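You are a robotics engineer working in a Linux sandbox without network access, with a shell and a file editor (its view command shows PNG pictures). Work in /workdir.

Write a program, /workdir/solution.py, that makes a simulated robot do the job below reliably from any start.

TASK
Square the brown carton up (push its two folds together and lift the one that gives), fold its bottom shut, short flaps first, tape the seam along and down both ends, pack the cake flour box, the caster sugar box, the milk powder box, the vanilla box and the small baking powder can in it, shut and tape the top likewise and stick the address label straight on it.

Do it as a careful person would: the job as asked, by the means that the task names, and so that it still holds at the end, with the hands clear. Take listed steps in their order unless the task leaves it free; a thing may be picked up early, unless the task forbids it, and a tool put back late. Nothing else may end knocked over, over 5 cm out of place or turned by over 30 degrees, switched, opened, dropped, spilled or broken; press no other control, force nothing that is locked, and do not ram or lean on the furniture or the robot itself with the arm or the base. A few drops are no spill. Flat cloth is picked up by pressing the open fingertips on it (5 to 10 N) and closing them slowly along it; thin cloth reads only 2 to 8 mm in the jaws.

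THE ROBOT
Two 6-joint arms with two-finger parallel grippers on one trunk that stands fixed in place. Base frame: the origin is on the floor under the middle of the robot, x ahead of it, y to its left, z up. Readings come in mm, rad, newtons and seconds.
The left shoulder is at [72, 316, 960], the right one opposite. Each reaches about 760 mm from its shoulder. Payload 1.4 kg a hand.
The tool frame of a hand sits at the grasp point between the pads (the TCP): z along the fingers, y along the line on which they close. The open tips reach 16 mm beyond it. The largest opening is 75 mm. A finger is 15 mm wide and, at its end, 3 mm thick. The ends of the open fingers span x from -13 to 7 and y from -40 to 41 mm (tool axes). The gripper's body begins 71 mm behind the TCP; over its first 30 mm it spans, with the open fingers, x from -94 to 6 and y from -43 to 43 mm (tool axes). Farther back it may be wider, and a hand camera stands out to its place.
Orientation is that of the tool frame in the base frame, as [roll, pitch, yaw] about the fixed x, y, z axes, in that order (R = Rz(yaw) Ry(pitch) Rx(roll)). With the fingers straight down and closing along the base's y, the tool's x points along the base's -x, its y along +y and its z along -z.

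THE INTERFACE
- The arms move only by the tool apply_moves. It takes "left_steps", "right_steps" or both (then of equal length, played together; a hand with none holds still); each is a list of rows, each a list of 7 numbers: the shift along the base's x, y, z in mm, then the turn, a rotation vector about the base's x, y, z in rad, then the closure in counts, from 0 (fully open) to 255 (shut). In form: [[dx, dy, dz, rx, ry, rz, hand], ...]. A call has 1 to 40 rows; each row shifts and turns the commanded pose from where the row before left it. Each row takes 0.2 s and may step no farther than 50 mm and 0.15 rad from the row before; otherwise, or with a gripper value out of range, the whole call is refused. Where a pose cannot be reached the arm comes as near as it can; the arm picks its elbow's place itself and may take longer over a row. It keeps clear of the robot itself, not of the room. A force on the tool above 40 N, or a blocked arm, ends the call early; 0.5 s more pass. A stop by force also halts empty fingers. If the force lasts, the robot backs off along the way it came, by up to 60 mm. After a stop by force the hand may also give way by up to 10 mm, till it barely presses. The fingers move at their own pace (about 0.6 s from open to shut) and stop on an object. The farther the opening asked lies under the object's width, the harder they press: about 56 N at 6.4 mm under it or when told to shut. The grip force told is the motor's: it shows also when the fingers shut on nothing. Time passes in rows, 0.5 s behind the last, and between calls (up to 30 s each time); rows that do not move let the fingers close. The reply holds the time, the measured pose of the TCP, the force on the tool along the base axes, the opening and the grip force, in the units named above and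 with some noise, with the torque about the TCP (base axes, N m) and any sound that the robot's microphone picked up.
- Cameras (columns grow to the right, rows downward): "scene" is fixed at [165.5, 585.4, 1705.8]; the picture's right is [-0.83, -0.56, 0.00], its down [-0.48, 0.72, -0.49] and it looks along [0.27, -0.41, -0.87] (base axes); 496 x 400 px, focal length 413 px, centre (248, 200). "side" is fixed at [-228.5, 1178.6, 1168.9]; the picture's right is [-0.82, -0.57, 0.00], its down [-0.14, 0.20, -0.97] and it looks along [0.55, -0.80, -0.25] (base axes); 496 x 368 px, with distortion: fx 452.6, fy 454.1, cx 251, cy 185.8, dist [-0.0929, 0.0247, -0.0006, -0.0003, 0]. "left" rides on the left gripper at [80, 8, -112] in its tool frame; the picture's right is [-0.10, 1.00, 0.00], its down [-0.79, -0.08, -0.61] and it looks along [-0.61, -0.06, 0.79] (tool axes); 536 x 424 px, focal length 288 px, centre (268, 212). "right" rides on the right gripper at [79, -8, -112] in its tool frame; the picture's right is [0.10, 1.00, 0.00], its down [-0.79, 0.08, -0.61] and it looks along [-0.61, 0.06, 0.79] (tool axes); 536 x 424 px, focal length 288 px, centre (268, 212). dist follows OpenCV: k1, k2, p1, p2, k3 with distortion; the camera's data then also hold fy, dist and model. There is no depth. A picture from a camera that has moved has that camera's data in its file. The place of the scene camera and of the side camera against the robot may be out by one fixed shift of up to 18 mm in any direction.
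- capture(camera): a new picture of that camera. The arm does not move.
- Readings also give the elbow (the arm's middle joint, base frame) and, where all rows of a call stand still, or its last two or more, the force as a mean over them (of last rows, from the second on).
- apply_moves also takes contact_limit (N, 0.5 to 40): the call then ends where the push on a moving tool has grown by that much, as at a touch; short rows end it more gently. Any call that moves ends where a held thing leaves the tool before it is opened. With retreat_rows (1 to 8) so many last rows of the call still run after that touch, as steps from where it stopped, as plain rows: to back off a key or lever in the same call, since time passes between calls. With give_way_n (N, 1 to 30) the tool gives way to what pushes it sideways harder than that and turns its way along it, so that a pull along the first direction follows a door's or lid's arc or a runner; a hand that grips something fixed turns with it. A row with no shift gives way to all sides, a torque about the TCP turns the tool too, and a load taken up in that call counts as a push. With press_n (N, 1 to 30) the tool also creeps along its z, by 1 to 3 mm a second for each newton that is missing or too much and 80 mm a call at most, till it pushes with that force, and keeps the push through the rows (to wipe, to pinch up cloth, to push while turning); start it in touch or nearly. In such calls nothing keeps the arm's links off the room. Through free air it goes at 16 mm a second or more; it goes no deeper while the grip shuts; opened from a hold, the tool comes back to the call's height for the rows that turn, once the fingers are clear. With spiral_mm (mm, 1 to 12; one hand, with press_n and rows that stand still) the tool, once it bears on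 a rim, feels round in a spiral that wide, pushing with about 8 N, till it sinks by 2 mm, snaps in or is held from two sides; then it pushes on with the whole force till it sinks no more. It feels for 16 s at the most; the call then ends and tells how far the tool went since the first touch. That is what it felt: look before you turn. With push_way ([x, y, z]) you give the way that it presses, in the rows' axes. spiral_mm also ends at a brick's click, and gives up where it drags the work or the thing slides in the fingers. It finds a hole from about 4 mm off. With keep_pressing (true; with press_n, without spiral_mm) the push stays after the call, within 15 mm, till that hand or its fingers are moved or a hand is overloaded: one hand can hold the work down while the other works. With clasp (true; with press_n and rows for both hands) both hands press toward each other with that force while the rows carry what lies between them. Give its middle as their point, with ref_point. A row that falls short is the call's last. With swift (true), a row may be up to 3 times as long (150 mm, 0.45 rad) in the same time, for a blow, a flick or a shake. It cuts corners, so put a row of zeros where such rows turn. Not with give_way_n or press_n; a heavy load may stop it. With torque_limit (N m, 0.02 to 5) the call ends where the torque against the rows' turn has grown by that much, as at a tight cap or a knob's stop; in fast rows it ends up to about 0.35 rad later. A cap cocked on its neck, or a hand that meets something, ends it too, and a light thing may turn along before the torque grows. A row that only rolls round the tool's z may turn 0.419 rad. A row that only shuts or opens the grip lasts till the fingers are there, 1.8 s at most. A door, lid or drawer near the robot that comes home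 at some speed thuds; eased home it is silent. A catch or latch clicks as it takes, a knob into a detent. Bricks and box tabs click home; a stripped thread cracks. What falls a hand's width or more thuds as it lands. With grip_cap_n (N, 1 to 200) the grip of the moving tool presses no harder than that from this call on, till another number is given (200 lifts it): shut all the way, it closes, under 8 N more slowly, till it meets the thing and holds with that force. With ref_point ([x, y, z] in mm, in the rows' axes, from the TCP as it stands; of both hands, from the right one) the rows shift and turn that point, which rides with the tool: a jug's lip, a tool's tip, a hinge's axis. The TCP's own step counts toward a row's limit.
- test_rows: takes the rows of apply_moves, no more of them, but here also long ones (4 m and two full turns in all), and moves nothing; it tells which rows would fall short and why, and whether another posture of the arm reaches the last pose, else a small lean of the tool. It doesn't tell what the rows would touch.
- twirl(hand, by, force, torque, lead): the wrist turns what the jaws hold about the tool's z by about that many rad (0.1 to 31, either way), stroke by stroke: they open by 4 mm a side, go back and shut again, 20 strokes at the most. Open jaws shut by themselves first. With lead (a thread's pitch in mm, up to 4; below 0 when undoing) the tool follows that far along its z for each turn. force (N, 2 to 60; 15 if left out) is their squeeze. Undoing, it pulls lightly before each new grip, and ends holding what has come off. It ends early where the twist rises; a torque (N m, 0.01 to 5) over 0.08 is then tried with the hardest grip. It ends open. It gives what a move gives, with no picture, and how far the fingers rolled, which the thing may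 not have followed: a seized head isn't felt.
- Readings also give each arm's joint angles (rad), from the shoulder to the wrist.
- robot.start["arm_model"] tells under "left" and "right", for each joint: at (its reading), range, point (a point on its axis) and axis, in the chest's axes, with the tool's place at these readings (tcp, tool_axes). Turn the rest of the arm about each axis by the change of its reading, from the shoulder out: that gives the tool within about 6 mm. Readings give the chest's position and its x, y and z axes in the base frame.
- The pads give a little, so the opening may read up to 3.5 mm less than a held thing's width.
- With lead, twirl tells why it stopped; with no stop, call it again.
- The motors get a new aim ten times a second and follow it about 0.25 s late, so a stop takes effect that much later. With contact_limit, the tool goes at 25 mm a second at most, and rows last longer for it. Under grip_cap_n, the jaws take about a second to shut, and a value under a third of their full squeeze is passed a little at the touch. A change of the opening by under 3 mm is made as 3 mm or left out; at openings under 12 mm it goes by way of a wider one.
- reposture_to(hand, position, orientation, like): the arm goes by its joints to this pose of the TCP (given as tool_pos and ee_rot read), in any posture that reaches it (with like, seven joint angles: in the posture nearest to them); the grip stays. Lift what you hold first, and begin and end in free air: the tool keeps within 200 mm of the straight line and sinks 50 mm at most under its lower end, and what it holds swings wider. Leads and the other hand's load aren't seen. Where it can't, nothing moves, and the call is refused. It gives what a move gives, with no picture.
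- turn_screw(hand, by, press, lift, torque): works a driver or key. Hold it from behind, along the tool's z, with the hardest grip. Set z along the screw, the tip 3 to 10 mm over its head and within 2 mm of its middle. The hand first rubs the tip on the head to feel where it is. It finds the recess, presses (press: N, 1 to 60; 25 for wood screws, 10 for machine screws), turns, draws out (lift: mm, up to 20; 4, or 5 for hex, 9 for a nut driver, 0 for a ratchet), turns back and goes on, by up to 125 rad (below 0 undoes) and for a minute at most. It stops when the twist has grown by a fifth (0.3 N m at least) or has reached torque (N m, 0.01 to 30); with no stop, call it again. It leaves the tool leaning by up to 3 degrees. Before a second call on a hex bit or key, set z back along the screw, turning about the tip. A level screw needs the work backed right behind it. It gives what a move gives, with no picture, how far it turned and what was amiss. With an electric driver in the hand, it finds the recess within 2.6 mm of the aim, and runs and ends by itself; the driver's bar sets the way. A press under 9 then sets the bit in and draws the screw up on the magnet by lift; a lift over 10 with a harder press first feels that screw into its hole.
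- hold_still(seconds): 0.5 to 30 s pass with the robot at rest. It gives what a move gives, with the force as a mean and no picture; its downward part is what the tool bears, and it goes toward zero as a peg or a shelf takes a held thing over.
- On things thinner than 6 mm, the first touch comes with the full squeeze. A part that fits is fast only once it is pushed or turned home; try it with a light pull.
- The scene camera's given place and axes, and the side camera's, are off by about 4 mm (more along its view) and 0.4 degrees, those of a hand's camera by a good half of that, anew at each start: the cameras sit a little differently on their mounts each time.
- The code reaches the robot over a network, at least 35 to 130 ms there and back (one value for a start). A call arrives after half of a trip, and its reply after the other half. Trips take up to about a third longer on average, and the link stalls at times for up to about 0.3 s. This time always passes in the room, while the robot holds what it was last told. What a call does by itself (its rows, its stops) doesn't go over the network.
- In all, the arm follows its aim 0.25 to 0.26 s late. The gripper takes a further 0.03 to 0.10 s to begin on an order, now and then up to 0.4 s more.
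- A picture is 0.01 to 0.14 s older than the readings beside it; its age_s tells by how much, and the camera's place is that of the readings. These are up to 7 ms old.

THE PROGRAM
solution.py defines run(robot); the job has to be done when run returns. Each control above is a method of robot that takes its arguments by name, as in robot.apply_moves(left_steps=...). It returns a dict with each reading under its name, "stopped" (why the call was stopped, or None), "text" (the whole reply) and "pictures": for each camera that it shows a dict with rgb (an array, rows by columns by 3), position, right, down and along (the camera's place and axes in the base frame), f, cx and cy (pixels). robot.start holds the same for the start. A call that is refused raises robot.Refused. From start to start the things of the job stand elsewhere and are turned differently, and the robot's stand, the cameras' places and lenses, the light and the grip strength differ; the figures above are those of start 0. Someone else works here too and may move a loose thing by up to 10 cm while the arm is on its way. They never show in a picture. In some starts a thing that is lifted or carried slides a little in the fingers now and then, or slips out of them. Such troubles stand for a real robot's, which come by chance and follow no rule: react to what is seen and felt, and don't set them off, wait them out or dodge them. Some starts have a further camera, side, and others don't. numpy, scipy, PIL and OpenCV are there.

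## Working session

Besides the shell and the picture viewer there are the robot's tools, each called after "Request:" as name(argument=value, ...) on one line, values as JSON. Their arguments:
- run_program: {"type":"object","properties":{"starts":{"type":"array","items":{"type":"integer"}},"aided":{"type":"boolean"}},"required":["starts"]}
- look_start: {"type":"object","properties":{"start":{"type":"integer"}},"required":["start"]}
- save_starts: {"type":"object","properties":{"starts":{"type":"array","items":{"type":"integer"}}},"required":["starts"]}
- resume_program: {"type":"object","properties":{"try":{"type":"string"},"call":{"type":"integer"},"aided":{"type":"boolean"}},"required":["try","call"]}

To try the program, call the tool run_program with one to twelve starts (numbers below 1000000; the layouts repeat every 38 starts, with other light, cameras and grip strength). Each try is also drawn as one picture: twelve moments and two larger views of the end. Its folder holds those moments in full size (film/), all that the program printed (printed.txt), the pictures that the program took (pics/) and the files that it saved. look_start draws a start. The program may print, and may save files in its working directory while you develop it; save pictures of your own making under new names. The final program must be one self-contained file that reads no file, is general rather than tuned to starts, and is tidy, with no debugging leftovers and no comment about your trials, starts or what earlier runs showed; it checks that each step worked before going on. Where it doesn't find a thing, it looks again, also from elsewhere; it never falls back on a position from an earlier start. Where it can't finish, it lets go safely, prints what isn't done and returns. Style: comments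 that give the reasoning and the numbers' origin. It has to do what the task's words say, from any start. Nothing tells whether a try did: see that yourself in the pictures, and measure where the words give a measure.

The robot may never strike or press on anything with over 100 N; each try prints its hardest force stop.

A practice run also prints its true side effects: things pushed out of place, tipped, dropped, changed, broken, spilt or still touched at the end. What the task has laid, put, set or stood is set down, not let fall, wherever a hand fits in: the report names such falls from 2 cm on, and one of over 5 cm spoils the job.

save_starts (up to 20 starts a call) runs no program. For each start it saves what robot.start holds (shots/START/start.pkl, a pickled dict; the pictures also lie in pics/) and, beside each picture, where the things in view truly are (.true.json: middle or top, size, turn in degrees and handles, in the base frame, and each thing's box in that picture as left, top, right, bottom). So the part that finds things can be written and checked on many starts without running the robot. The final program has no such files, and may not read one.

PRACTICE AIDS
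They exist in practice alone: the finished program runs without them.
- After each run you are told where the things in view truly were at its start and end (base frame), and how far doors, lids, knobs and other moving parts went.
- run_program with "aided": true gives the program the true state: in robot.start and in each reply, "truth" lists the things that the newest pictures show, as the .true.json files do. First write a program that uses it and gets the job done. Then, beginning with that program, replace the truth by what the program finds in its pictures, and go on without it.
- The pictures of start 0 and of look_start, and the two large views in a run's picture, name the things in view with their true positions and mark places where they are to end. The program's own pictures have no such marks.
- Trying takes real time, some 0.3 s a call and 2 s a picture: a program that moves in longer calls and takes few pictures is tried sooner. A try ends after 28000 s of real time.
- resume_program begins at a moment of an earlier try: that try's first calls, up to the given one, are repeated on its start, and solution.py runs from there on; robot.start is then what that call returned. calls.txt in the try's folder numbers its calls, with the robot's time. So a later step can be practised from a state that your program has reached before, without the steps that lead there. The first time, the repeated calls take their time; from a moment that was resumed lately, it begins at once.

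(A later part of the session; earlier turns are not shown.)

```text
truly, at the start (base frame, mm): brown carton middle [513.0, 86.0, 742.0], turned -100.0 degrees; cake flour box middle [590.0, 369.0, 764.0], turned -89.0 degrees; brown carton inside top [469.0, 94.0, 818.0], turned -100.0 degrees; caster sugar box middle [505.0, 368.0, 761.0], turned -89.0 degrees; milk powder box middle [427.0, 412.0, 759.0], turned -89.0 degrees; vanilla box middle [359.0, 406.0, 758.0], turned -89.0 degrees; small baking powder can middle [396.0, 308.0, 764.0], turned -89.0 degrees; address label middle [406.0, -424.0, 823.0], turned -96.0 degrees; brown carton back bottom flap middle [401.0, -47.0, 751.0], turned to 0.0 degrees (shut 90.0, open 0.0); brown carton right bottom flap middle [399.0, -82.0, 744.0], turned to -0.0 degrees (shut 90.0, open 0.0); brown carton front bottom flap middle [425.0, 101.0, 742.0], turned to 0.0 degrees (shut 90.0, open 0.0); brown carton back wall middle [488.0, -62.0, 751.0], turned to 178.0 degrees (shut 90.0, open 0.0); brown carton right wall middle [482.0, -96.0, 744.0], turned to 2.0 degrees (shut 90.0, open 0.0); brown carton left bottom flap middle [435.0, 135.0, 748.0], turned to 0.0 degrees (shut 90.0, open 0.0); brown carton left wall middle [519.0, 121.0, 748.0], turned to 2.0 degrees (shut 90.0, open 0.0); brown carton back top flap middle [576.0, -76.0, 751.0], turned to 0.0 degrees (shut 90.0, open 0.0)
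truly, at the end (base frame, mm): brown carton middle [521.0, 90.0, 742.0], turned -101.0 degrees; cake flour box middle [590.0, 369.0, 764.0], turned -89.0 degrees; brown carton inside top [477.0, 99.0, 818.0], turned -101.0 degrees; caster sugar box middle [505.0, 368.0, 761.0], turned -89.0 degrees; milk powder box middle [427.0, 412.0, 759.0], turned -89.0 degrees; vanilla box middle [359.0, 406.0, 758.0], turned -89.0 degrees; small baking powder can middle [396.0, 308.0, 764.0], turned -89.0 degrees; address label middle [406.0, -424.0, 823.0], turned -96.0 degrees; brown carton back bottom flap middle [435.0, 113.0, 895.0], turned to 0.0 degrees (shut 90.0, open 0.0); brown carton back wall middle [522.0, 96.0, 895.0], turned to 87.7 degrees (shut 90.0, open 0.0); brown carton right bottom flap middle [417.0, 0.0, 819.0], turned to -0.0 degrees (shut 90.0, open 0.0); brown carton right wall middle [500.0, -17.0, 819.0], turned to 92.3 degrees (shut 90.0, open 0.0); brown carton back top flap middle [610.0, 79.0, 895.0], turned to 0.0 degrees (shut 90.0, open 0.0); brown carton left bottom flap middle [460.0, 219.0, 819.0], turned to 0.9 degrees (shut 90.0, open 0.0); brown carton right top flap middle [584.0, -33.0, 819.0], turned to -0.0 degrees (shut 90.0, open 0.0); brown carton left wall middle [543.0, 203.0, 819.0], turned to 92.3 degrees (shut 90.0, open 0.0)
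truly, parts that move: brown carton back bottom flap turns from 90 (shut) to 0 (open) degrees: 0 at the start, 0 to 0 on the way, 0 at the end; brown carton right bottom flap turns from 90 (shut) to 0 (open) degrees: -0 at the start, -0 to -0 on the way, -0 at the end; brown carton front bottom flap turns from 90 (shut) to 0 (open) degrees: 0 at the start, 0 to 0 on the way, 0 at the end; brown carton back wall turns from 90 (shut) to 0 (open) degrees: 178 at the start, 45 to 178 on the way, 87.7 at the end; brown carton right wall turns from 90 (shut) to 0 (open) degrees: 2 at the start, 2 to 135 on the way, 92.3 at the end; brown carton left bottom flap turns from 90 (shut) to 0 (open) degrees: 0 at the start, 0 to 0.9 on the way, 0.9 at the end; brown carton left wall turns from 90 (shut) to 0 (open) degrees: 2 at the start, 2 to 135 on the way, 92.3 at the end; brown carton back top flap turns from 90 (shut) to 0 (open) degrees: 0 at the start, 0 to 0 on the way, 0 at the end

start 274: the program ran to its end; ended at 173 s after 85 calls; force stops 0; side effects: none; picture: runs/102_start274/film.png
truly, at the start (base frame, mm): brown carton middle [513.0, 86.0, 742.0], turned -100.0 degrees; cake flour box middle [590.0, 369.0, 764.0], turned -89.0 degrees; brown carton inside top [469.0, 94.0, 818.0], turned -100.0 degrees; caster sugar box middle [505.0, 368.0, 761.0], turned -89.0 degrees; milk powder box middle [427.0, 412.0, 759.0], turned -89.0 degrees; vanilla box middle [359.0, 406.0, 758.0], turned -89.0 degrees; small baking powder can middle [396.0, 308.0, 764.0], turned -89.0 degrees; address label middle [406.0, -424.0, 823.0], turned -96.0 degrees; brown carton back bottom flap middle [401.0, -47.0, 751.0], turned to 0.0 degrees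 (shut 90.0, open 0.0); brown carton right bottom flap middle [399.0, -82.0, 744.0], turned to -0.0 degrees (shut 90.0, open 0.0); brown carton front bottom flap middle [425.0, 101.0, 742.0], turned to 0.0 degrees (shut 90.0, open 0.0); brown carton back wall middle [488.0, -62.0, 751.0], turned to 178.0 degrees (shut 90.0, open 0.0); brown carton left bottom flap middle [435.0, 135.0, 748.0], turned to 0.0 degrees (shut 90.0, open 0.0); brown carton right wall middle [482.0, -96.0, 744.0], turned to 2.0 degrees (shut 90.0, open 0.0); brown carton left wall middle [519.0, 121.0, 748.0], turned to 2.0 degrees (shut 90.0, open 0.0); brown carton back top flap middle [576.0, -76.0, 751.0], turned to 0.0 degrees (shut 90.0, open 0.0)
truly, at the end (base frame, mm): brown carton middle [519.0, 91.0, 742.0], turned -100.0 degrees; cake flour box middle [590.0, 369.0, 764.0], turned -89.0 degrees; brown carton inside top [475.0, 99.0, 818.0], turned -100.0 degrees; caster sugar box middle [505.0, 368.0, 761.0], turned -89.0 degrees; milk powder box middle [427.0, 412.0, 759.0], turned -89.0 degrees; vanilla box middle [359.0, 406.0, 758.0], turned -89.0 degrees; small baking powder can middle [396.0, 308.0, 764.0], turned -89.0 degrees; address label middle [406.0, -424.0, 823.0], turned -96.0 degrees; brown carton back bottom flap middle [432.0, 113.0, 895.0], turned to 0.0 degrees (shut 90.0, open 0.0); brown carton back wall middle [520.0, 98.0, 895.0], turned to 87.6 degrees (shut 90.0, open 0.0); brown carton right bottom flap middle [416.0, -1.0, 819.0], turned to -0.0 degrees (shut 90.0, open 0.0); brown carton right wall middle [499.0, -16.0, 819.0], turned to 92.4 degrees (shut 90.0, open 0.0); brown carton back top flap middle [607.0, 82.0, 895.0], turned to 0.0 degrees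 (shut 90.0, open 0.0); brown carton left bottom flap middle [455.0, 220.0, 819.0], turned to 0.0 degrees (shut 90.0, open 0.0); brown carton right top flap middle [583.0, -30.0, 819.0], turned to -0.0 degrees (shut 90.0, open 0.0); brown carton left wall middle [539.0, 205.0, 819.0], turned to 92.4 degrees (shut 90.0, open 0.0)
truly, parts that move: brown carton back bottom flap turns from 90 (shut) to 0 (open) degrees: 0 at the start, 0 to 0 on the way, 0 at the end; brown carton right bottom flap turns from 90 (shut) to 0 (open) degrees: -0 at the start, -0 to -0 on the way, -0 at the end; brown carton front bottom flap turns from 90 (shut) to 0 (open) degrees: 0 at the start, 0 to 0 on the way, 0 at the end; brown carton back wall turns from 90 (shut) to 0 (open) degrees: 178 at the start, 45 to 178 on the way, 87.6 at the end; brown carton left bottom flap turns from 90 (shut) to 0 (open) degrees: 0 at the start, 0 to 0 on the way, 0 at the end; brown carton right wall turns from 90 (shut) to 0 (open) degrees: 2 at the start, 2 to 135 on the way, 92.4 at the end; brown carton left wall turns from 90 (shut) to 0 (open) degrees: 2 at the start, 2 to 135 on the way, 92.4 at the end; brown carton back top flap turns from 90 (shut) to 0 (open) degrees: 0 at the start, 0 to 0 on the way, 0 at the end

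start 278: the program ran to its end; ended at 177 s after 84 calls; force stops 0; side effects: none; picture: runs/102_start278/film.png
truly, at the start (base frame, mm): brown carton middle [452.0, 27.0, 742.0], turned -88.0 degrees; cake flour box middle [555.0, 275.0, 764.0], turned -90.0 degrees; brown carton inside top [407.0, 26.0, 818.0], turned -88.0 degrees; caster sugar box middle [470.0, 275.0, 761.0], turned -90.0 degrees; milk powder box middle [393.0, 320.0, 759.0], turned -90.0 degrees; vanilla box middle [325.0, 315.0, 758.0], turned -90.0 degrees; small baking powder can middle [360.0, 217.0, 764.0], turned -90.0 degrees; address label middle [398.0, -553.0, 823.0], turned -85.0 degrees; white goods tray middle [445.0, 275.0, 746.0], turned -90.0 degrees; brown carton back bottom flap middle [368.0, -126.0, 751.0], turned to 0.0 degrees (shut 90.0, open 0.0); brown carton front bottom flap middle [363.0, 24.0, 742.0], turned to 0.0 degrees (shut 90.0, open 0.0); brown carton left bottom flap middle [366.0, 59.0, 748.0], turned to 0.0 degrees (shut 90.0, open 0.0); brown carton left wall middle [451.0, 63.0, 748.0], turned to 2.0 degrees (shut 90.0, open 0.0); brown carton back wall middle [457.0, -122.0, 751.0], turned to 178.0 degrees (shut 90.0, open 0.0); brown carton right wall middle [459.0, -158.0, 744.0], turned to 2.0 degrees (shut 90.0, open 0.0); brown carton left top flap middle [536.0, 66.0, 748.0], turned to 0.0 degrees (shut 90.0, open 0.0)
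truly, at the end (base frame, mm): brown carton middle [461.0, 28.0, 742.0], turned -92.0 degrees; cake flour box middle [555.0, 275.0, 764.0], turned -90.0 degrees; brown carton inside top [416.0, 29.0, 818.0], turned -92.0 degrees; caster sugar box middle [470.0, 275.0, 761.0], turned -90.0 degrees; milk powder box middle [393.0, 320.0, 759.0], turned -90.0 degrees; vanilla box middle [325.0, 315.0, 758.0], turned -90.0 degrees; small baking powder can middle [360.0, 217.0, 764.0], turned -90.0 degrees; address label middle [398.0, -553.0, 823.0], turned -85.0 degrees; brown carton back bottom flap middle [372.0, 37.0, 895.0], turned to 0.0 degrees (shut 90.0, open 0.0); brown carton back wall middle [461.0, 34.0, 895.0], turned to 87.7 degrees (shut 90.0, open 0.0); brown carton right bottom flap middle [372.0, -78.0, 819.0], turned to -0.0 degrees (shut 90.0, open 0.0); brown carton left bottom flap middle [381.0, 145.0, 819.0], turned to 1.2 degrees (shut 90.0, open 0.0); brown carton right wall middle [457.0, -81.0, 819.0], turned to 92.3 degrees (shut 90.0, open 0.0); brown carton back top flap middle [550.0, 30.0, 895.0], turned to 0.0 degrees (shut 90.0, open 0.0); brown carton left wall middle [465.0, 142.0, 819.0], turned to 92.3 degrees (shut 90.0, open 0.0); brown carton right top flap middle [541.0, -84.0, 819.0], turned to -0.0 degrees (shut 90.0, open 0.0)
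truly, parts that move: brown carton back bottom flap turns from 90 (shut) to 0 (open) degrees: 0 at the start, 0 to 0 on the way, 0 at the end; brown carton front bottom flap turns from 90 (shut) to 0 (open) degrees: 0 at the start, 0 to 0 on the way, 0 at the end; brown carton left bottom flap turns from 90 (shut) to 0 (open) degrees: 0 at the start, 0 to 1.2 on the way, 1.2 at the end; brown carton left wall turns from 90 (shut) to 0 (open) degrees: 2 at the start, 2 to 135 on the way, 92.3 at the end; brown carton back wall turns from 90 (shut) to 0 (open) degrees: 178 at the start, 45 to 178 on the way, 87.7 at the end; brown carton right wall turns from 90 (shut) to 0 (open) degrees: 2 at the start, 2 to 135 on the way, 92.3 at the end; brown carton left top flap turns from 90 (shut) to 0 (open) degrees: 0 at the start, 0 to 0 on the way, -0 at the end; brown carton right bottom flap turns from 90 (shut) to 0 (open) degrees: -0 at the start, -0 to -0 on the way, -0 at the end

start 247: the program ran to its end; ended at 174 s after 85 calls; force stops 0; side effects: none; picture: runs/102_start247/film.png
truly, at the start (base frame, mm): brown carton middle [452.0, 77.0, 742.0], turned -101.0 degrees; cake flour box middle [587.0, 371.0, 764.0], turned -88.0 degrees; brown carton inside top [408.0, 85.0, 818.0], turned -101.0 degrees; caster sugar box middle [502.0, 368.0, 761.0], turned -88.0 degrees; milk powder box middle [424.0, 411.0, 759.0], turned -88.0 degrees; vanilla box middle [356.0, 404.0, 758.0], turned -88.0 degrees; small baking powder can middle [393.0, 307.0, 764.0], turned -88.0 degrees; address label middle [458.0, -467.0, 823.0], turned -75.0 degrees; label feeder middle [484.0, -460.0, 785.0], turned -75.0 degrees; red tape gun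 middle [507.0, -302.0, 777.0], turned 15.0 degrees; tape board middle [522.0, -375.0, 744.0], turned -75.0 degrees; brown carton right bottom flap middle [334.0, -89.0, 744.0], turned to -0.0 degrees (shut 90.0, open 0.0); brown carton right wall middle [418.0, -105.0, 744.0], turned to 2.0 degrees (shut 90.0, open 0.0); brown carton back bottom flap middle [337.0, -54.0, 751.0], turned to 0.0 degrees (shut 90.0, open 0.0); brown carton back wall middle [424.0, -71.0, 751.0], turned to 178.0 degrees (shut 90.0, open 0.0); white goods tray middle [477.0, 367.0, 746.0], turned -88.0 degrees
truly, at the end (base frame, mm): brown carton middle [458.0, 77.0, 742.0], turned -100.0 degrees; cake flour box middle [587.0, 371.0, 764.0], turned -88.0 degrees; brown carton inside top [414.0, 85.0, 818.0], turned -100.0 degrees; caster sugar box middle [502.0, 368.0, 761.0], turned -88.0 degrees; milk powder box middle [424.0, 411.0, 759.0], turned -88.0 degrees; vanilla box middle [356.0, 404.0, 758.0], turned -88.0 degrees; small baking powder can middle [393.0, 307.0, 764.0], turned -88.0 degrees; address label middle [458.0, -467.0, 823.0], turned -75.0 degrees; brown carton back bottom flap middle [371.0, 99.0, 895.0], turned to 0.0 degrees (shut 90.0, open 0.0); brown carton back wall middle [459.0, 83.0, 895.0], turned to 87.6 degrees (shut 90.0, open 0.0); brown carton right bottom flap middle [355.0, -15.0, 819.0], turned to 0.0 degrees (shut 90.0, open 0.0); brown carton right wall middle [438.0, -30.0, 819.0], turned to 92.4 degrees (shut 90.0, open 0.0); brown carton left bottom flap middle [395.0, 205.0, 819.0], turned to 0.2 degrees (shut 90.0, open 0.0); brown carton back top flap middle [546.0, 67.0, 895.0], turned to 1.1 degrees (shut 90.0, open 0.0); brown carton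 right top flap middle [522.0, -45.0, 819.0], turned to 0.0 degrees (shut 90.0, open 0.0); brown carton left wall middle [478.0, 190.0, 819.0], turned to 92.4 degrees (shut 90.0, open 0.0)
truly, parts that move: brown carton right bottom flap turns from 90 (shut) to 0 (open) degrees: -0 at the start, -0 to -0 on the way, 0 at the end; brown carton right wall turns from 90 (shut) to 0 (open) degrees: 2 at the start, 2 to 135 on the way, 92.4 at the end; brown carton back bottom flap turns from 90 (shut) to 0 (open) degrees: 0 at the start, 0 to 0 on the way, 0 at the end; brown carton back wall turns from 90 (shut) to 0 (open) degrees: 178 at the start, 45 to 178 on the way, 87.6 at the end; brown carton left bottom flap turns from 90 (shut) to 0 (open) degrees: 0 at the start, 0 to 0.2 on the way, 0.2 at the end; brown carton left wall turns from 90 (shut) to 0 (open) degrees: 2 at the start, 2 to 135 on the way, 92.4 at the end; brown carton front bottom flap turns from 90 (shut) to 0 (open) degrees: 0 at the start, 0 to 0 on the way, 0 at the end; brown carton back top flap turns from 90 (shut) to 0 (open) degrees: 0 at the start, 0 to 1.1 on the way, 1.1 at the end

start 270: the program ran to its end; ended at 176 s after 82 calls; force stops 0; side effects: none; picture: runs/102_start270/film.png
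truly, at the start (base frame, mm): brown carton middle [515.0, 36.0, 742.0], turned -120.0 degrees; cake flour box middle [607.0, 319.0, 764.0], turned -90.0 degrees; brown carton inside top [477.0, 58.0, 818.0], turned -120.0 degrees; caster sugar box middle [522.0, 318.0, 761.0], turned -90.0 degrees; milk powder box middle [444.0, 363.0, 759.0], turned -90.0 degrees; vanilla box middle [376.0, 357.0, 758.0], turned -90.0 degrees; small baking powder can middle [412.0, 259.0, 764.0], turned -90.0 degrees; address label middle [410.0, -506.0, 823.0], turned -90.0 degrees; label feeder middle [436.0, -506.0, 785.0], turned -90.0 degrees; red tape gun middle [499.0, -359.0, 777.0], turned 0.0 degrees; tape board middle [495.0, -435.0, 744.0], turned -90.0 degrees; brown carton right wall middle [422.0, -124.0, 744.0], turned to 2.0 degrees (shut 90.0, open 0.0); brown carton right top flap middle [496.0, -167.0, 744.0], turned to -0.0 degrees (shut 90.0, open 0.0); white goods tray middle [497.0, 318.0, 746.0], turned -90.0 degrees; brown carton right bottom flap middle [349.0, -82.0, 744.0], turned to -0.0 degrees (shut 90.0, open 0.0); brown carton back wall middle [440.0, -94.0, 751.0], turned to 178.0 degrees (shut 90.0, open 0.0)
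truly, at the end (base frame, mm): brown carton middle [522.0, 37.0, 742.0], turned -118.0 degrees; cake flour box middle [607.0, 319.0, 764.0], turned -90.0 degrees; brown carton inside top [482.0, 58.0, 818.0], turned -118.0 degrees; caster sugar box middle [522.0, 318.0, 761.0], turned -90.0 degrees; milk powder box middle [444.0, 363.0, 759.0], turned -90.0 degrees; vanilla box middle [376.0, 357.0, 758.0], turned -90.0 degrees; small baking powder can middle [412.0, 259.0, 764.0], turned -90.0 degrees; address label middle [410.0, -506.0, 823.0], turned -90.0 degrees; brown carton back bottom flap middle [446.0, 85.0, 895.0], turned to 0.0 degrees (shut 90.0, open 0.0); brown carton back wall middle [525.0, 43.0, 895.0], turned to 87.7 degrees (shut 90.0, open 0.0); brown carton right wall middle [470.0, -58.0, 819.0], turned to 92.3 degrees (shut 90.0, open 0.0); brown carton right bottom flap middle [396.0, -18.0, 819.0], turned to 0.0 degrees (shut 90.0, open 0.0); brown carton back top flap middle [603.0, 1.0, 895.0], turned to 0.0 degrees (shut 90.0, open 0.0); brown carton right top flap middle [545.0, -99.0, 819.0], turned to 0.0 degrees (shut 90.0, open 0.0); brown carton left bottom flap middle [501.0, 179.0, 819.0], turned to 0.1 degrees (shut 90.0, open 0.0); brown carton front bottom flap middle [443.0, 79.0, 742.0], turned to 0.0 degrees (shut 90.0, open 0.0)
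truly, parts that move: brown carton right wall turns from 90 (shut) to 0 (open) degrees: 2 at the start, 2 to 135 on the way, 92.3 at the end; brown carton right top flap turns from 90 (shut) to 0 (open) degrees: -0 at the start, -0 to -0 on the way, 0 at the end; brown carton right bottom flap turns from 90 (shut) to 0 (open) degrees: -0 at the start, -0 to -0 on the way, 0 at the end; brown carton back wall turns from 90 (shut) to 0 (open) degrees: 178 at the start, 45 to 178 on the way, 87.7 at the end; brown carton back top flap turns from 90 (shut) to 0 (open) degrees: 0 at the start, 0 to 0 on the way, 0 at the end; brown carton left bottom flap turns from 90 (shut) to 0 (open) degrees: 0 at the start, 0 to 0.1 on the way, 0.1 at the end; brown carton back bottom flap turns from 90 (shut) to 0 (open) degrees: 0 at the start, 0 to 0 on the way, 0 at the end; brown carton front bottom flap turns from 90 (shut) to 0 (open) degrees: 0 at the start, 0 to 0 on the way, 0 at the end

start 284: the program ran to its end; ended at 225 s after 103 calls; force stops 0; side effects: none; picture: runs/102_start284/film.png
truly, at the start (base frame, mm): brown carton middle [338.0, 49.0, 742.0], turned -96.0 degrees; cake flour box middle [307.0, 325.0, 764.0], turned -178.0 degrees; brown carton inside top [294.0, 53.0, 818.0], turned -96.0 degrees; caster sugar box middle [304.0, 410.0, 761.0], turned -178.0 degrees; milk powder box middle [346.0, 489.0, 759.0], turned -178.0 degrees; vanilla box middle [338.0, 557.0, 758.0], turned -178.0 degrees; small baking powder can middle [242.0, 518.0, 764.0], turned -178.0 degrees; address label middle [320.0, -459.0, 823.0], turned -90.0 degrees; brown carton left bottom flap middle [257.0, 92.0, 748.0], turned to 0.0 degrees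 (shut 90.0, open 0.0); brown carton front bottom flap middle [250.0, 58.0, 742.0], turned to 0.0 degrees (shut 90.0, open 0.0); brown carton left wall middle [341.0, 84.0, 748.0], turned to 2.0 degrees (shut 90.0, open 0.0); white goods tray middle [303.0, 435.0, 746.0], turned -178.0 degrees; brown carton back bottom flap middle [235.0, -91.0, 751.0], turned to 0.0 degrees (shut 90.0, open 0.0); brown carton left top flap middle [426.0, 76.0, 748.0], turned to 0.0 degrees (shut 90.0, open 0.0); brown carton back wall middle [323.0, -100.0, 751.0], turned to 178.0 degrees (shut 90.0, open 0.0); brown carton front top flap middle [426.0, 40.0, 742.0], turned to 0.0 degrees (shut 90.0, open 0.0)
truly, at the end (base frame, mm): brown carton middle [390.0, 73.0, 742.0], turned -97.0 degrees; cake flour box middle [307.0, 325.0, 764.0], turned -178.0 degrees; brown carton inside top [345.0, 78.0, 818.0], turned -97.0 degrees; caster sugar box middle [304.0, 410.0, 761.0], turned -178.0 degrees; milk powder box middle [346.0, 489.0, 759.0], turned -178.0 degrees; vanilla box middle [338.0, 557.0, 758.0], turned -178.0 degrees; small baking powder can middle [242.0, 518.0, 764.0], turned -178.0 degrees; address label middle [320.0, -459.0, 823.0], turned -90.0 degrees; brown carton back bottom flap middle [302.0, 90.0, 895.0], turned to 0.0 degrees (shut 90.0, open 0.0); brown carton back wall middle [390.0, 79.0, 895.0], turned to 87.7 degrees (shut 90.0, open 0.0); brown carton right bottom flap middle [293.0, -25.0, 819.0], turned to -0.0 degrees (shut 90.0, open 0.0); brown carton right wall middle [377.0, -35.0, 819.0], turned to 92.3 degrees (shut 90.0, open 0.0); brown carton left bottom flap middle [319.0, 197.0, 819.0], turned to 1.2 degrees (shut 90.0, open 0.0);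 brown carton back top flap middle [479.0, 69.0, 895.0], turned to 0.0 degrees (shut 90.0, open 0.0); brown carton right top flap middle [461.0, -45.0, 819.0], turned to 0.0 degrees (shut 90.0, open 0.0); brown carton left wall middle [403.0, 187.0, 819.0], turned to 92.3 degrees (shut 90.0, open 0.0)
truly, parts that move: brown carton left bottom flap turns from 90 (shut) to 0 (open) degrees: 0 at the start, 0 to 5.6 on the way, 1.2 at the end; brown carton front bottom flap turns from 90 (shut) to 0 (open) degrees: 0 at the start, 0 to 0 on the way, 0 at the end; brown carton left wall turns from 90 (shut) to 0 (open) degrees: 2 at the start, 2 to 135 on the way, 92.3 at the end; brown carton back bottom flap turns from 90 (shut) to 0 (open) degrees: 0 at the start, 0 to 0 on the way, 0 at the end; brown carton left top flap turns from 90 (shut) to 0 (open) degrees: 0 at the start, 0 to 0 on the way, 0 at the end; brown carton back wall turns from 90 (shut) to 0 (open) degrees: 178 at the start, 45 to 178 on the way, 87.7 at the end; brown carton front top flap turns from 90 (shut) to 0 (open) degrees: 0 at the start, 0 to 0 on the way, 0 at the end; brown carton right bottom flap turns from 90 (shut) to 0 (open) degrees: -0 at the start, -0 to -0 on the way, -0 at the end

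start 285: the program ran to its end; ended at 180 s after 85 calls; force stops 0; side effects: none; picture: runs/102_start285/film.png
truly, at the start (base frame, mm): brown carton middle [452.0, 77.0, 742.0], turned -101.0 degrees; cake flour box middle [587.0, 371.0, 764.0], turned -88.0 degrees; brown carton inside top [408.0, 85.0, 818.0], turned -101.0 degrees; caster sugar box middle [502.0, 368.0, 761.0], turned -88.0 degrees; milk powder box middle [423.0, 411.0, 759.0], turned -88.0 degrees; vanilla box middle [356.0, 404.0, 758.0], turned -88.0 degrees; small baking powder can middle [393.0, 307.0, 764.0], turned -88.0 degrees; address label middle [459.0, -466.0, 823.0], turned -75.0 degrees; brown carton back bottom flap middle [337.0, -54.0, 751.0], turned to 0.0 degrees (shut 90.0, open 0.0); brown carton back wall middle [424.0, -71.0, 751.0], turned to 178.0 degrees (shut 90.0, open 0.0); brown carton front bottom flap middle [365.0, 93.0, 742.0], turned to 0.0 degrees (shut 90.0, open 0.0); white goods tray middle [477.0, 368.0, 746.0], turned -88.0 degrees; brown carton left bottom flap middle [375.0, 127.0, 748.0], turned to 0.0 degrees (shut 90.0, open 0.0); brown carton left wall middle [459.0, 111.0, 748.0], turned to 2.0 degrees (shut 90.0, open 0.0); brown carton back top flap middle [512.0, -87.0, 751.0], turned to 0.0 degrees (shut 90.0, open 0.0); brown carton front top flap middle [539.0, 60.0, 742.0], turned to 0.0 degrees (shut 90.0, open 0.0)
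truly, at the end (base frame, mm): brown carton middle [459.0, 78.0, 742.0], turned -99.0 degrees; cake flour box middle [587.0, 371.0, 764.0], turned -88.0 degrees; brown carton inside top [415.0, 85.0, 818.0], turned -99.0 degrees; caster sugar box middle [502.0, 368.0, 761.0], turned -88.0 degrees; milk powder box middle [423.0, 411.0, 759.0], turned -88.0 degrees; vanilla box middle [356.0, 404.0, 758.0], turned -88.0 degrees; small baking powder can middle [393.0, 307.0, 764.0], turned -88.0 degrees; address label middle [459.0, -466.0, 823.0], turned -75.0 degrees; brown carton back bottom flap middle [372.0, 99.0, 895.0], turned to 0.0 degrees (shut 90.0, open 0.0); brown carton back wall middle [460.0, 84.0, 895.0], turned to 87.6 degrees (shut 90.0, open 0.0); brown carton right bottom flap middle [357.0, -15.0, 819.0], turned to -0.0 degrees (shut 90.0, open 0.0); brown carton right wall middle [441.0, -29.0, 819.0], turned to 92.4 degrees (shut 90.0, open 0.0); brown carton left bottom flap middle [394.0, 205.0, 819.0], turned to 0.1 degrees (shut 90.0, open 0.0); brown carton back top flap middle [547.0, 70.0, 894.0], turned to 1.5 degrees (shut 90.0, open 0.0); brown carton right top flap middle [525.0, -43.0, 819.0], turned to -0.2 degrees (shut 90.0, open 0.0); brown carton left wall middle [478.0, 191.0, 819.0], turned to 92.4 degrees (shut 90.0, open 0.0)
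truly, parts that move: brown carton back bottom flap turns from 90 (shut) to 0 (open) degrees: 0 at the start, 0 to 0 on the way, 0 at the end; brown carton back wall turns from 90 (shut) to 0 (open) degrees: 178 at the start, 45 to 178 on the way, 87.6 at the end; brown carton front bottom flap turns from 90 (shut) to 0 (open) degrees: 0 at the start, 0 to 0 on the way, 0 at the end; brown carton left bottom flap turns from 90 (shut) to 0 (open) degrees: 0 at the start, 0 to 0.1 on the way, 0.1 at the end; brown carton left wall turns from 90 (shut) to 0 (open) degrees: 2 at the start, 2 to 135 on the way, 92.4 at the end; brown carton back top flap turns from 90 (shut) to 0 (open) degrees: 0 at the start, 0 to 1.5 on the way, 1.5 at the end; brown carton front top flap turns from 90 (shut) to 0 (open) degrees: 0 at the start, 0 to 0 on the way, 0 at the end; brown carton right wall turns from 90 (shut) to 0 (open) degrees: 2 at the start, 2 to 135 on the way, 92.4 at the end

start 286: the program ran to its end; ended at 86 s after 37 calls; force stops 0; side effects: none; picture: runs/102_start286/film.png
truly, at the start (base frame, mm): brown carton middle [415.0, 173.0, 742.0], turned -99.0 degrees; cake flour box middle [505.0, 425.0, 764.0], turned -90.0 degrees; brown carton inside top [371.0, 181.0, 818.0], turned -99.0 degrees; caster sugar box middle [420.0, 425.0, 761.0], turned -90.0 degrees; milk powder box middle [343.0, 470.0, 759.0], turned -90.0 degrees; vanilla box middle [275.0, 465.0, 758.0], turned -90.0 degrees; small baking powder can middle [310.0, 367.0, 764.0], turned -90.0 degrees; address label middle [320.0, -359.0, 823.0], turned -90.0 degrees; brown carton back bottom flap middle [303.0, 40.0, 751.0], turned to 0.0 degrees (shut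 90.0, open 0.0); brown carton back wall middle [390.0, 25.0, 751.0], turned to 178.0 degrees (shut 90.0, open 0.0); brown carton front bottom flap middle [328.0, 188.0, 742.0], turned to 0.0 degrees (shut 90.0, open 0.0); brown carton back top flap middle [478.0, 11.0, 751.0], turned to 0.0 degrees (shut 90.0, open 0.0); brown carton left bottom flap middle [337.0, 222.0, 748.0], turned to 0.0 degrees (shut 90.0, open 0.0); brown carton left wall middle [421.0, 208.0, 748.0], turned to 2.0 degrees (shut 90.0, open 0.0); red tape gun middle [409.0, -212.0, 777.0], turned 0.0 degrees; white goods tray middle [395.0, 425.0, 746.0], turned -90.0 degrees
truly, at the end (base frame, mm): brown carton middle [415.0, 173.0, 742.0], turned -99.0 degrees; cake flour box middle [505.0, 425.0, 764.0], turned -90.0 degrees; brown carton inside top [371.0, 181.0, 818.0], turned -99.0 degrees; caster sugar box middle [420.0, 425.0, 761.0], turned -90.0 degrees; milk powder box middle [343.0, 470.0, 759.0], turned -90.0 degrees; vanilla box middle [275.0, 465.0, 758.0], turned -90.0 degrees; small baking powder can middle [310.0, 367.0, 764.0], turned -90.0 degrees; address label middle [320.0, -359.0, 823.0], turned -90.0 degrees; label feeder middle [346.0, -359.0, 785.0], turned -90.0 degrees; white goods tray middle [395.0, 425.0, 746.0], turned -90.0 degrees; tape board middle [405.0, -287.0, 744.0], turned -90.0 degrees; red tape gun middle [409.0, -212.0, 777.0], turned 0.0 degrees; brown carton left bottom flap middle [337.0, 222.0, 748.0], turned to 0.0 degrees (shut 90.0, open 0.0); brown carton left wall middle [421.0, 208.0, 748.0], turned to 2.0 degrees (shut 90.0, open 0.0); brown carton front bottom flap middle [328.0, 188.0, 742.0], turned to 0.0 degrees (shut 90.0,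 open 0.0); checked tea towel middle [607.0, 625.0, 762.0], its own corners [[524.0, 696.0, 745.0], [524.0, 564.0, 745.0], [679.0, 556.0, 780.0], [649.0, 696.0, 746.0]], 21% lying open
truly, parts that move: brown carton back bottom flap turns from 90 (shut) to 0 (open) degrees: 0 at the start, 0 to 0 on the way, 0 at the end; brown carton back wall turns from 90 (shut) to 0 (open) degrees: 178 at the start, 178 to 178 on the way, 178 at the end; brown carton front bottom flap turns from 90 (shut) to 0 (open) degrees: 0 at the start, 0 to 0 on the way, 0 at the end; brown carton back top flap turns from 90 (shut) to 0 (open) degrees: 0 at the start, 0 to 0 on the way, 0 at the end; brown carton left bottom flap turns from 90 (shut) to 0 (open) degrees: 0 at the start, 0 to 0 on the way, 0 at the end; brown carton left wall turns from 90 (shut) to 0 (open) degrees: 2 at the start, 2 to 2 on the way, 2 at the end; brown carton left top flap turns from 90 (shut) to 0 (open) degrees: 0 at the start, 0 to 0 on the way, 0 at the end; brown carton right wall turns from 90 (shut) to 0 (open) degrees: 2 at the start, 2 to 2 on the way, 2 at the end

start 287: the program ran to its end; ended at 881 s after 225 calls; force stops 1, the hardest at 40 N; side effects: none; picture: runs/102_start287/film.png
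truly, at the start (base frame, mm): brown carton middle [507.0, 59.0, 742.0], turned -90.0 degrees; cake flour box middle [460.0, 320.0, 764.0], turned 172.0 degrees; brown carton inside top [462.0, 59.0, 818.0], turned -90.0 degrees; caster sugar box middle [471.0, 404.0, 761.0], turned 172.0 degrees; milk powder box middle [526.0, 475.0, 759.0], turned 172.0 degrees; vanilla box middle [531.0, 543.0, 758.0], turned 172.0 degrees; small baking powder can middle [429.0, 521.0, 764.0], turned 172.0 degrees; address label middle [469.0, -452.0, 823.0], turned -91.0 degrees; label feeder middle [495.0, -453.0, 785.0], turned -91.0 degrees; tape board middle [556.0, -382.0, 744.0], turned -91.0 degrees; red tape gun middle [561.0, -306.0, 777.0], turned -1.0 degrees; brown carton right bottom flap middle [421.0, -125.0, 744.0], turned to -0.0 degrees (shut 90.0, open 0.0); brown carton back bottom flap middle [417.0, -90.0, 751.0], turned to 0.0 degrees (shut 90.0, open 0.0); white goods tray middle [475.0, 429.0, 746.0], turned 172.0 degrees; brown carton back wall middle [506.0, -91.0, 751.0], turned to 178.0 degrees (shut 90.0, open 0.0)
truly, at the end (base frame, mm): brown carton middle [551.0, 180.0, 767.0], turned -111.0 degrees; cake flour box middle [460.0, 320.0, 764.0], turned 172.0 degrees; brown carton inside top [503.0, 179.0, 842.0], turned -111.0 degrees; caster sugar box middle [471.0, 404.0, 761.0], turned 172.0 degrees; milk powder box middle [526.0, 475.0, 759.0], turned 172.0 degrees; vanilla box middle [531.0, 543.0, 758.0], turned 172.0 degrees; small baking powder can middle [429.0, 521.0, 764.0], turned 172.0 degrees; address label middle [469.0, -452.0, 823.0], turned -91.0 degrees; brown carton back bottom flap middle [416.0, 73.0, 805.0], turned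 to 0.1 degrees (shut 90.0, open 0.0); brown carton back wall middle [499.0, 42.0, 805.0], turned to 153.5 degrees (shut 90.0, open 0.0); brown carton back top flap middle [582.0, 11.0, 805.0], turned to 0.0 degrees (shut 90.0, open 0.0); brown carton right bottom flap middle [408.0, 40.0, 759.0], turned to 0.5 degrees (shut 90.0, open 0.0); brown carton right wall middle [487.0, 10.0, 759.0], turned to 26.5 degrees (shut 90.0, open 0.0); brown carton right top flap middle [567.0, -20.0, 759.0], turned to 0.8 degrees (shut 90.0, open 0.0); brown carton left bottom flap middle [484.0, 241.0, 813.0], turned to 0.7 degrees (shut 90.0, open 0.0); brown carton front bottom flap middle [468.0, 211.0, 768.0], turned to 0.8 degrees (shut 90.0, open 0.0)
truly, parts that move: brown carton right bottom flap turns from 90 (shut) to 0 (open) degrees: -0 at the start, -0 to 0.5 on the way, 0.5 at the end; brown carton back bottom flap turns from 90 (shut) to 0 (open) degrees: 0 at the start, 0 to 0.1 on the way, 0.1 at the end; brown carton back wall turns from 90 (shut) to 0 (open) degrees: 178 at the start, 90.3 to 178 on the way, 153.5 at the end; brown carton left bottom flap turns from 90 (shut) to 0 (open) degrees: 0 at the start, 0 to 4.8 on the way, 0.7 at the end; brown carton right wall turns from 90 (shut) to 0 (open) degrees: 2 at the start, 2 to 89.7 on the way, 26.5 at the end; brown carton left wall turns from 90 (shut) to 0 (open) degrees: 2 at the start, 2 to 89.7 on the way, 26.5 at the end; brown carton front bottom flap turns from 90 (shut) to 0 (open) degrees: 0 at the start, 0 to 0.8 on the way, 0.8 at the end; brown carton back top flap turns from 90 (shut) to 0 (open) degrees: 0 at the start, 0 to 0 on the way, 0 at the end
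```

```bash
cd /workdir; cat runs/102_start286/log.txt | tail -50; echo ------; cat runs/102_start287/log.txt | tail -80
```

```text
FAILED finding the things Trouble('the tape gun is not to be seen') ['look_round:1650', 'search:1633', 'require:29']
frame [-5.9 -5.3  2.2] can(-1,-0) flour(2,0) sugar(-0,0) powder(-0,0) vanilla(0,0) carton(0,-0)
edge None views 21 carton (393,109,747) az83 sk2 0,0,0,0
------
frame [-2.9 -2.9 -1. ] can(-0,-1) gun(-1,-1) flour(-0,0) sugar(-0,0) powder(0,1) vanilla(1,1) label(1,-2) carton(0,-0)
edge 334.76196755569623 views 20 carton (503,-28,746) az89 sk2 0,0,0,0
-- finding the things cpu 36s == ck1 call 34 t78
#49 release_gun:4 gun (592,-359,779) az-66 m0.86/1v 0s d(1,-1,2) yaw0.4 tilt0
-- readying the tape gun cpu 1s == ck2 call 50 t106
   ! 69 open_folds:51 stopped in row 4 (left hand): the force on the tool passed its limit at 40 N (the readings are from after the stop); the commanded pose is now the measured one
While trying to square the carton up: stopped in row 4 (left hand): the force on the tool passed its limit at 40 N (the readings are from after the stop); the commanded pose is now the measured one.
#80 find_lying:1 carton (505,-11,750) az88 sk2 0,0,0,0 m0.49/2v 11s d(1,4,-0) r(-0,0,0.2) sk-3 -0,-0,-0,0
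#120 find_lying:1 carton (507,61,822) az88 sk92 0,0,0,0 m0.32/6v 84s d(-17,-38,36) r(-13,3,20.1) sk66 -1,-0,-1,-0 BAD
While trying to square the carton up: the carton is not to be seen.
#133 find_lying:1 carton (507,61,822) az88 sk92 0,0,0,0 m0.30/6v 82s d(-17,-38,36) r(-13,3,20.1) sk66 -1,-0,-1,-0 BAD
While trying to square the carton up: the carton is not to be seen.
#146 find_lying:1 carton (507,61,822) az88 sk92 0,0,0,0 m0.30/6v 83s d(-17,-38,36) r(-13,3,20.1) sk66 -1,-0,-1,-0 BAD
While trying to square the carton up: the carton is not to be seen.
#159 find_lying:1 carton (507,61,822) az88 sk92 0,0,0,0 m0.30/6v 83s d(-17,-38,36) r(-13,3,20.1) sk66 -1,-0,-1,-0 BAD
While trying to square the carton up: the carton is not to be seen.
#172 find_lying:1 carton (507,61,822) az88 sk92 0,0,0,0 m0.32/6v 85s d(-17,-38,36) r(-13,3,20.1) sk66 -1,-0,-1,-0 BAD
While trying to square the carton up: the carton is not to be seen.
#185 find_lying:1 carton (507,61,822) az88 sk92 0,0,0,0 m0.30/6v 86s d(-17,-38,36) r(-13,3,20.1) sk66 -1,-0,-1,-0 BAD
While trying to square the carton up: the carton is not to be seen.
#198 find_lying:1 carton (507,61,822) az88 sk92 0,0,0,0 m0.30/6v 85s d(-17,-38,36) r(-13,3,20.1) sk66 -1,-0,-1,-0 BAD
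While trying to square the carton up: the carton is not to be seen.
#211 find_lying:1 carton (507,61,822) az88 sk92 0,0,0,0 m0.31/6v 76s d(-17,-38,36) r(-13,3,20.1) sk66 -1,-0,-1,-0 BAD
While trying to square the carton up: the carton is not to be seen.
#224 find_lying:1 carton (507,61,822) az88 sk92 0,0,0,0 m0.29/6v 81s d(-17,-38,36) r(-13,3,20.1) sk66 -1,-0,-1,-0 BAD
While trying to square the carton up: the carton is not to be seen.
FAILED squaring the carton up Trouble('could not square the carton up') ['erect_carton:3055', 'attempt:1617']
```

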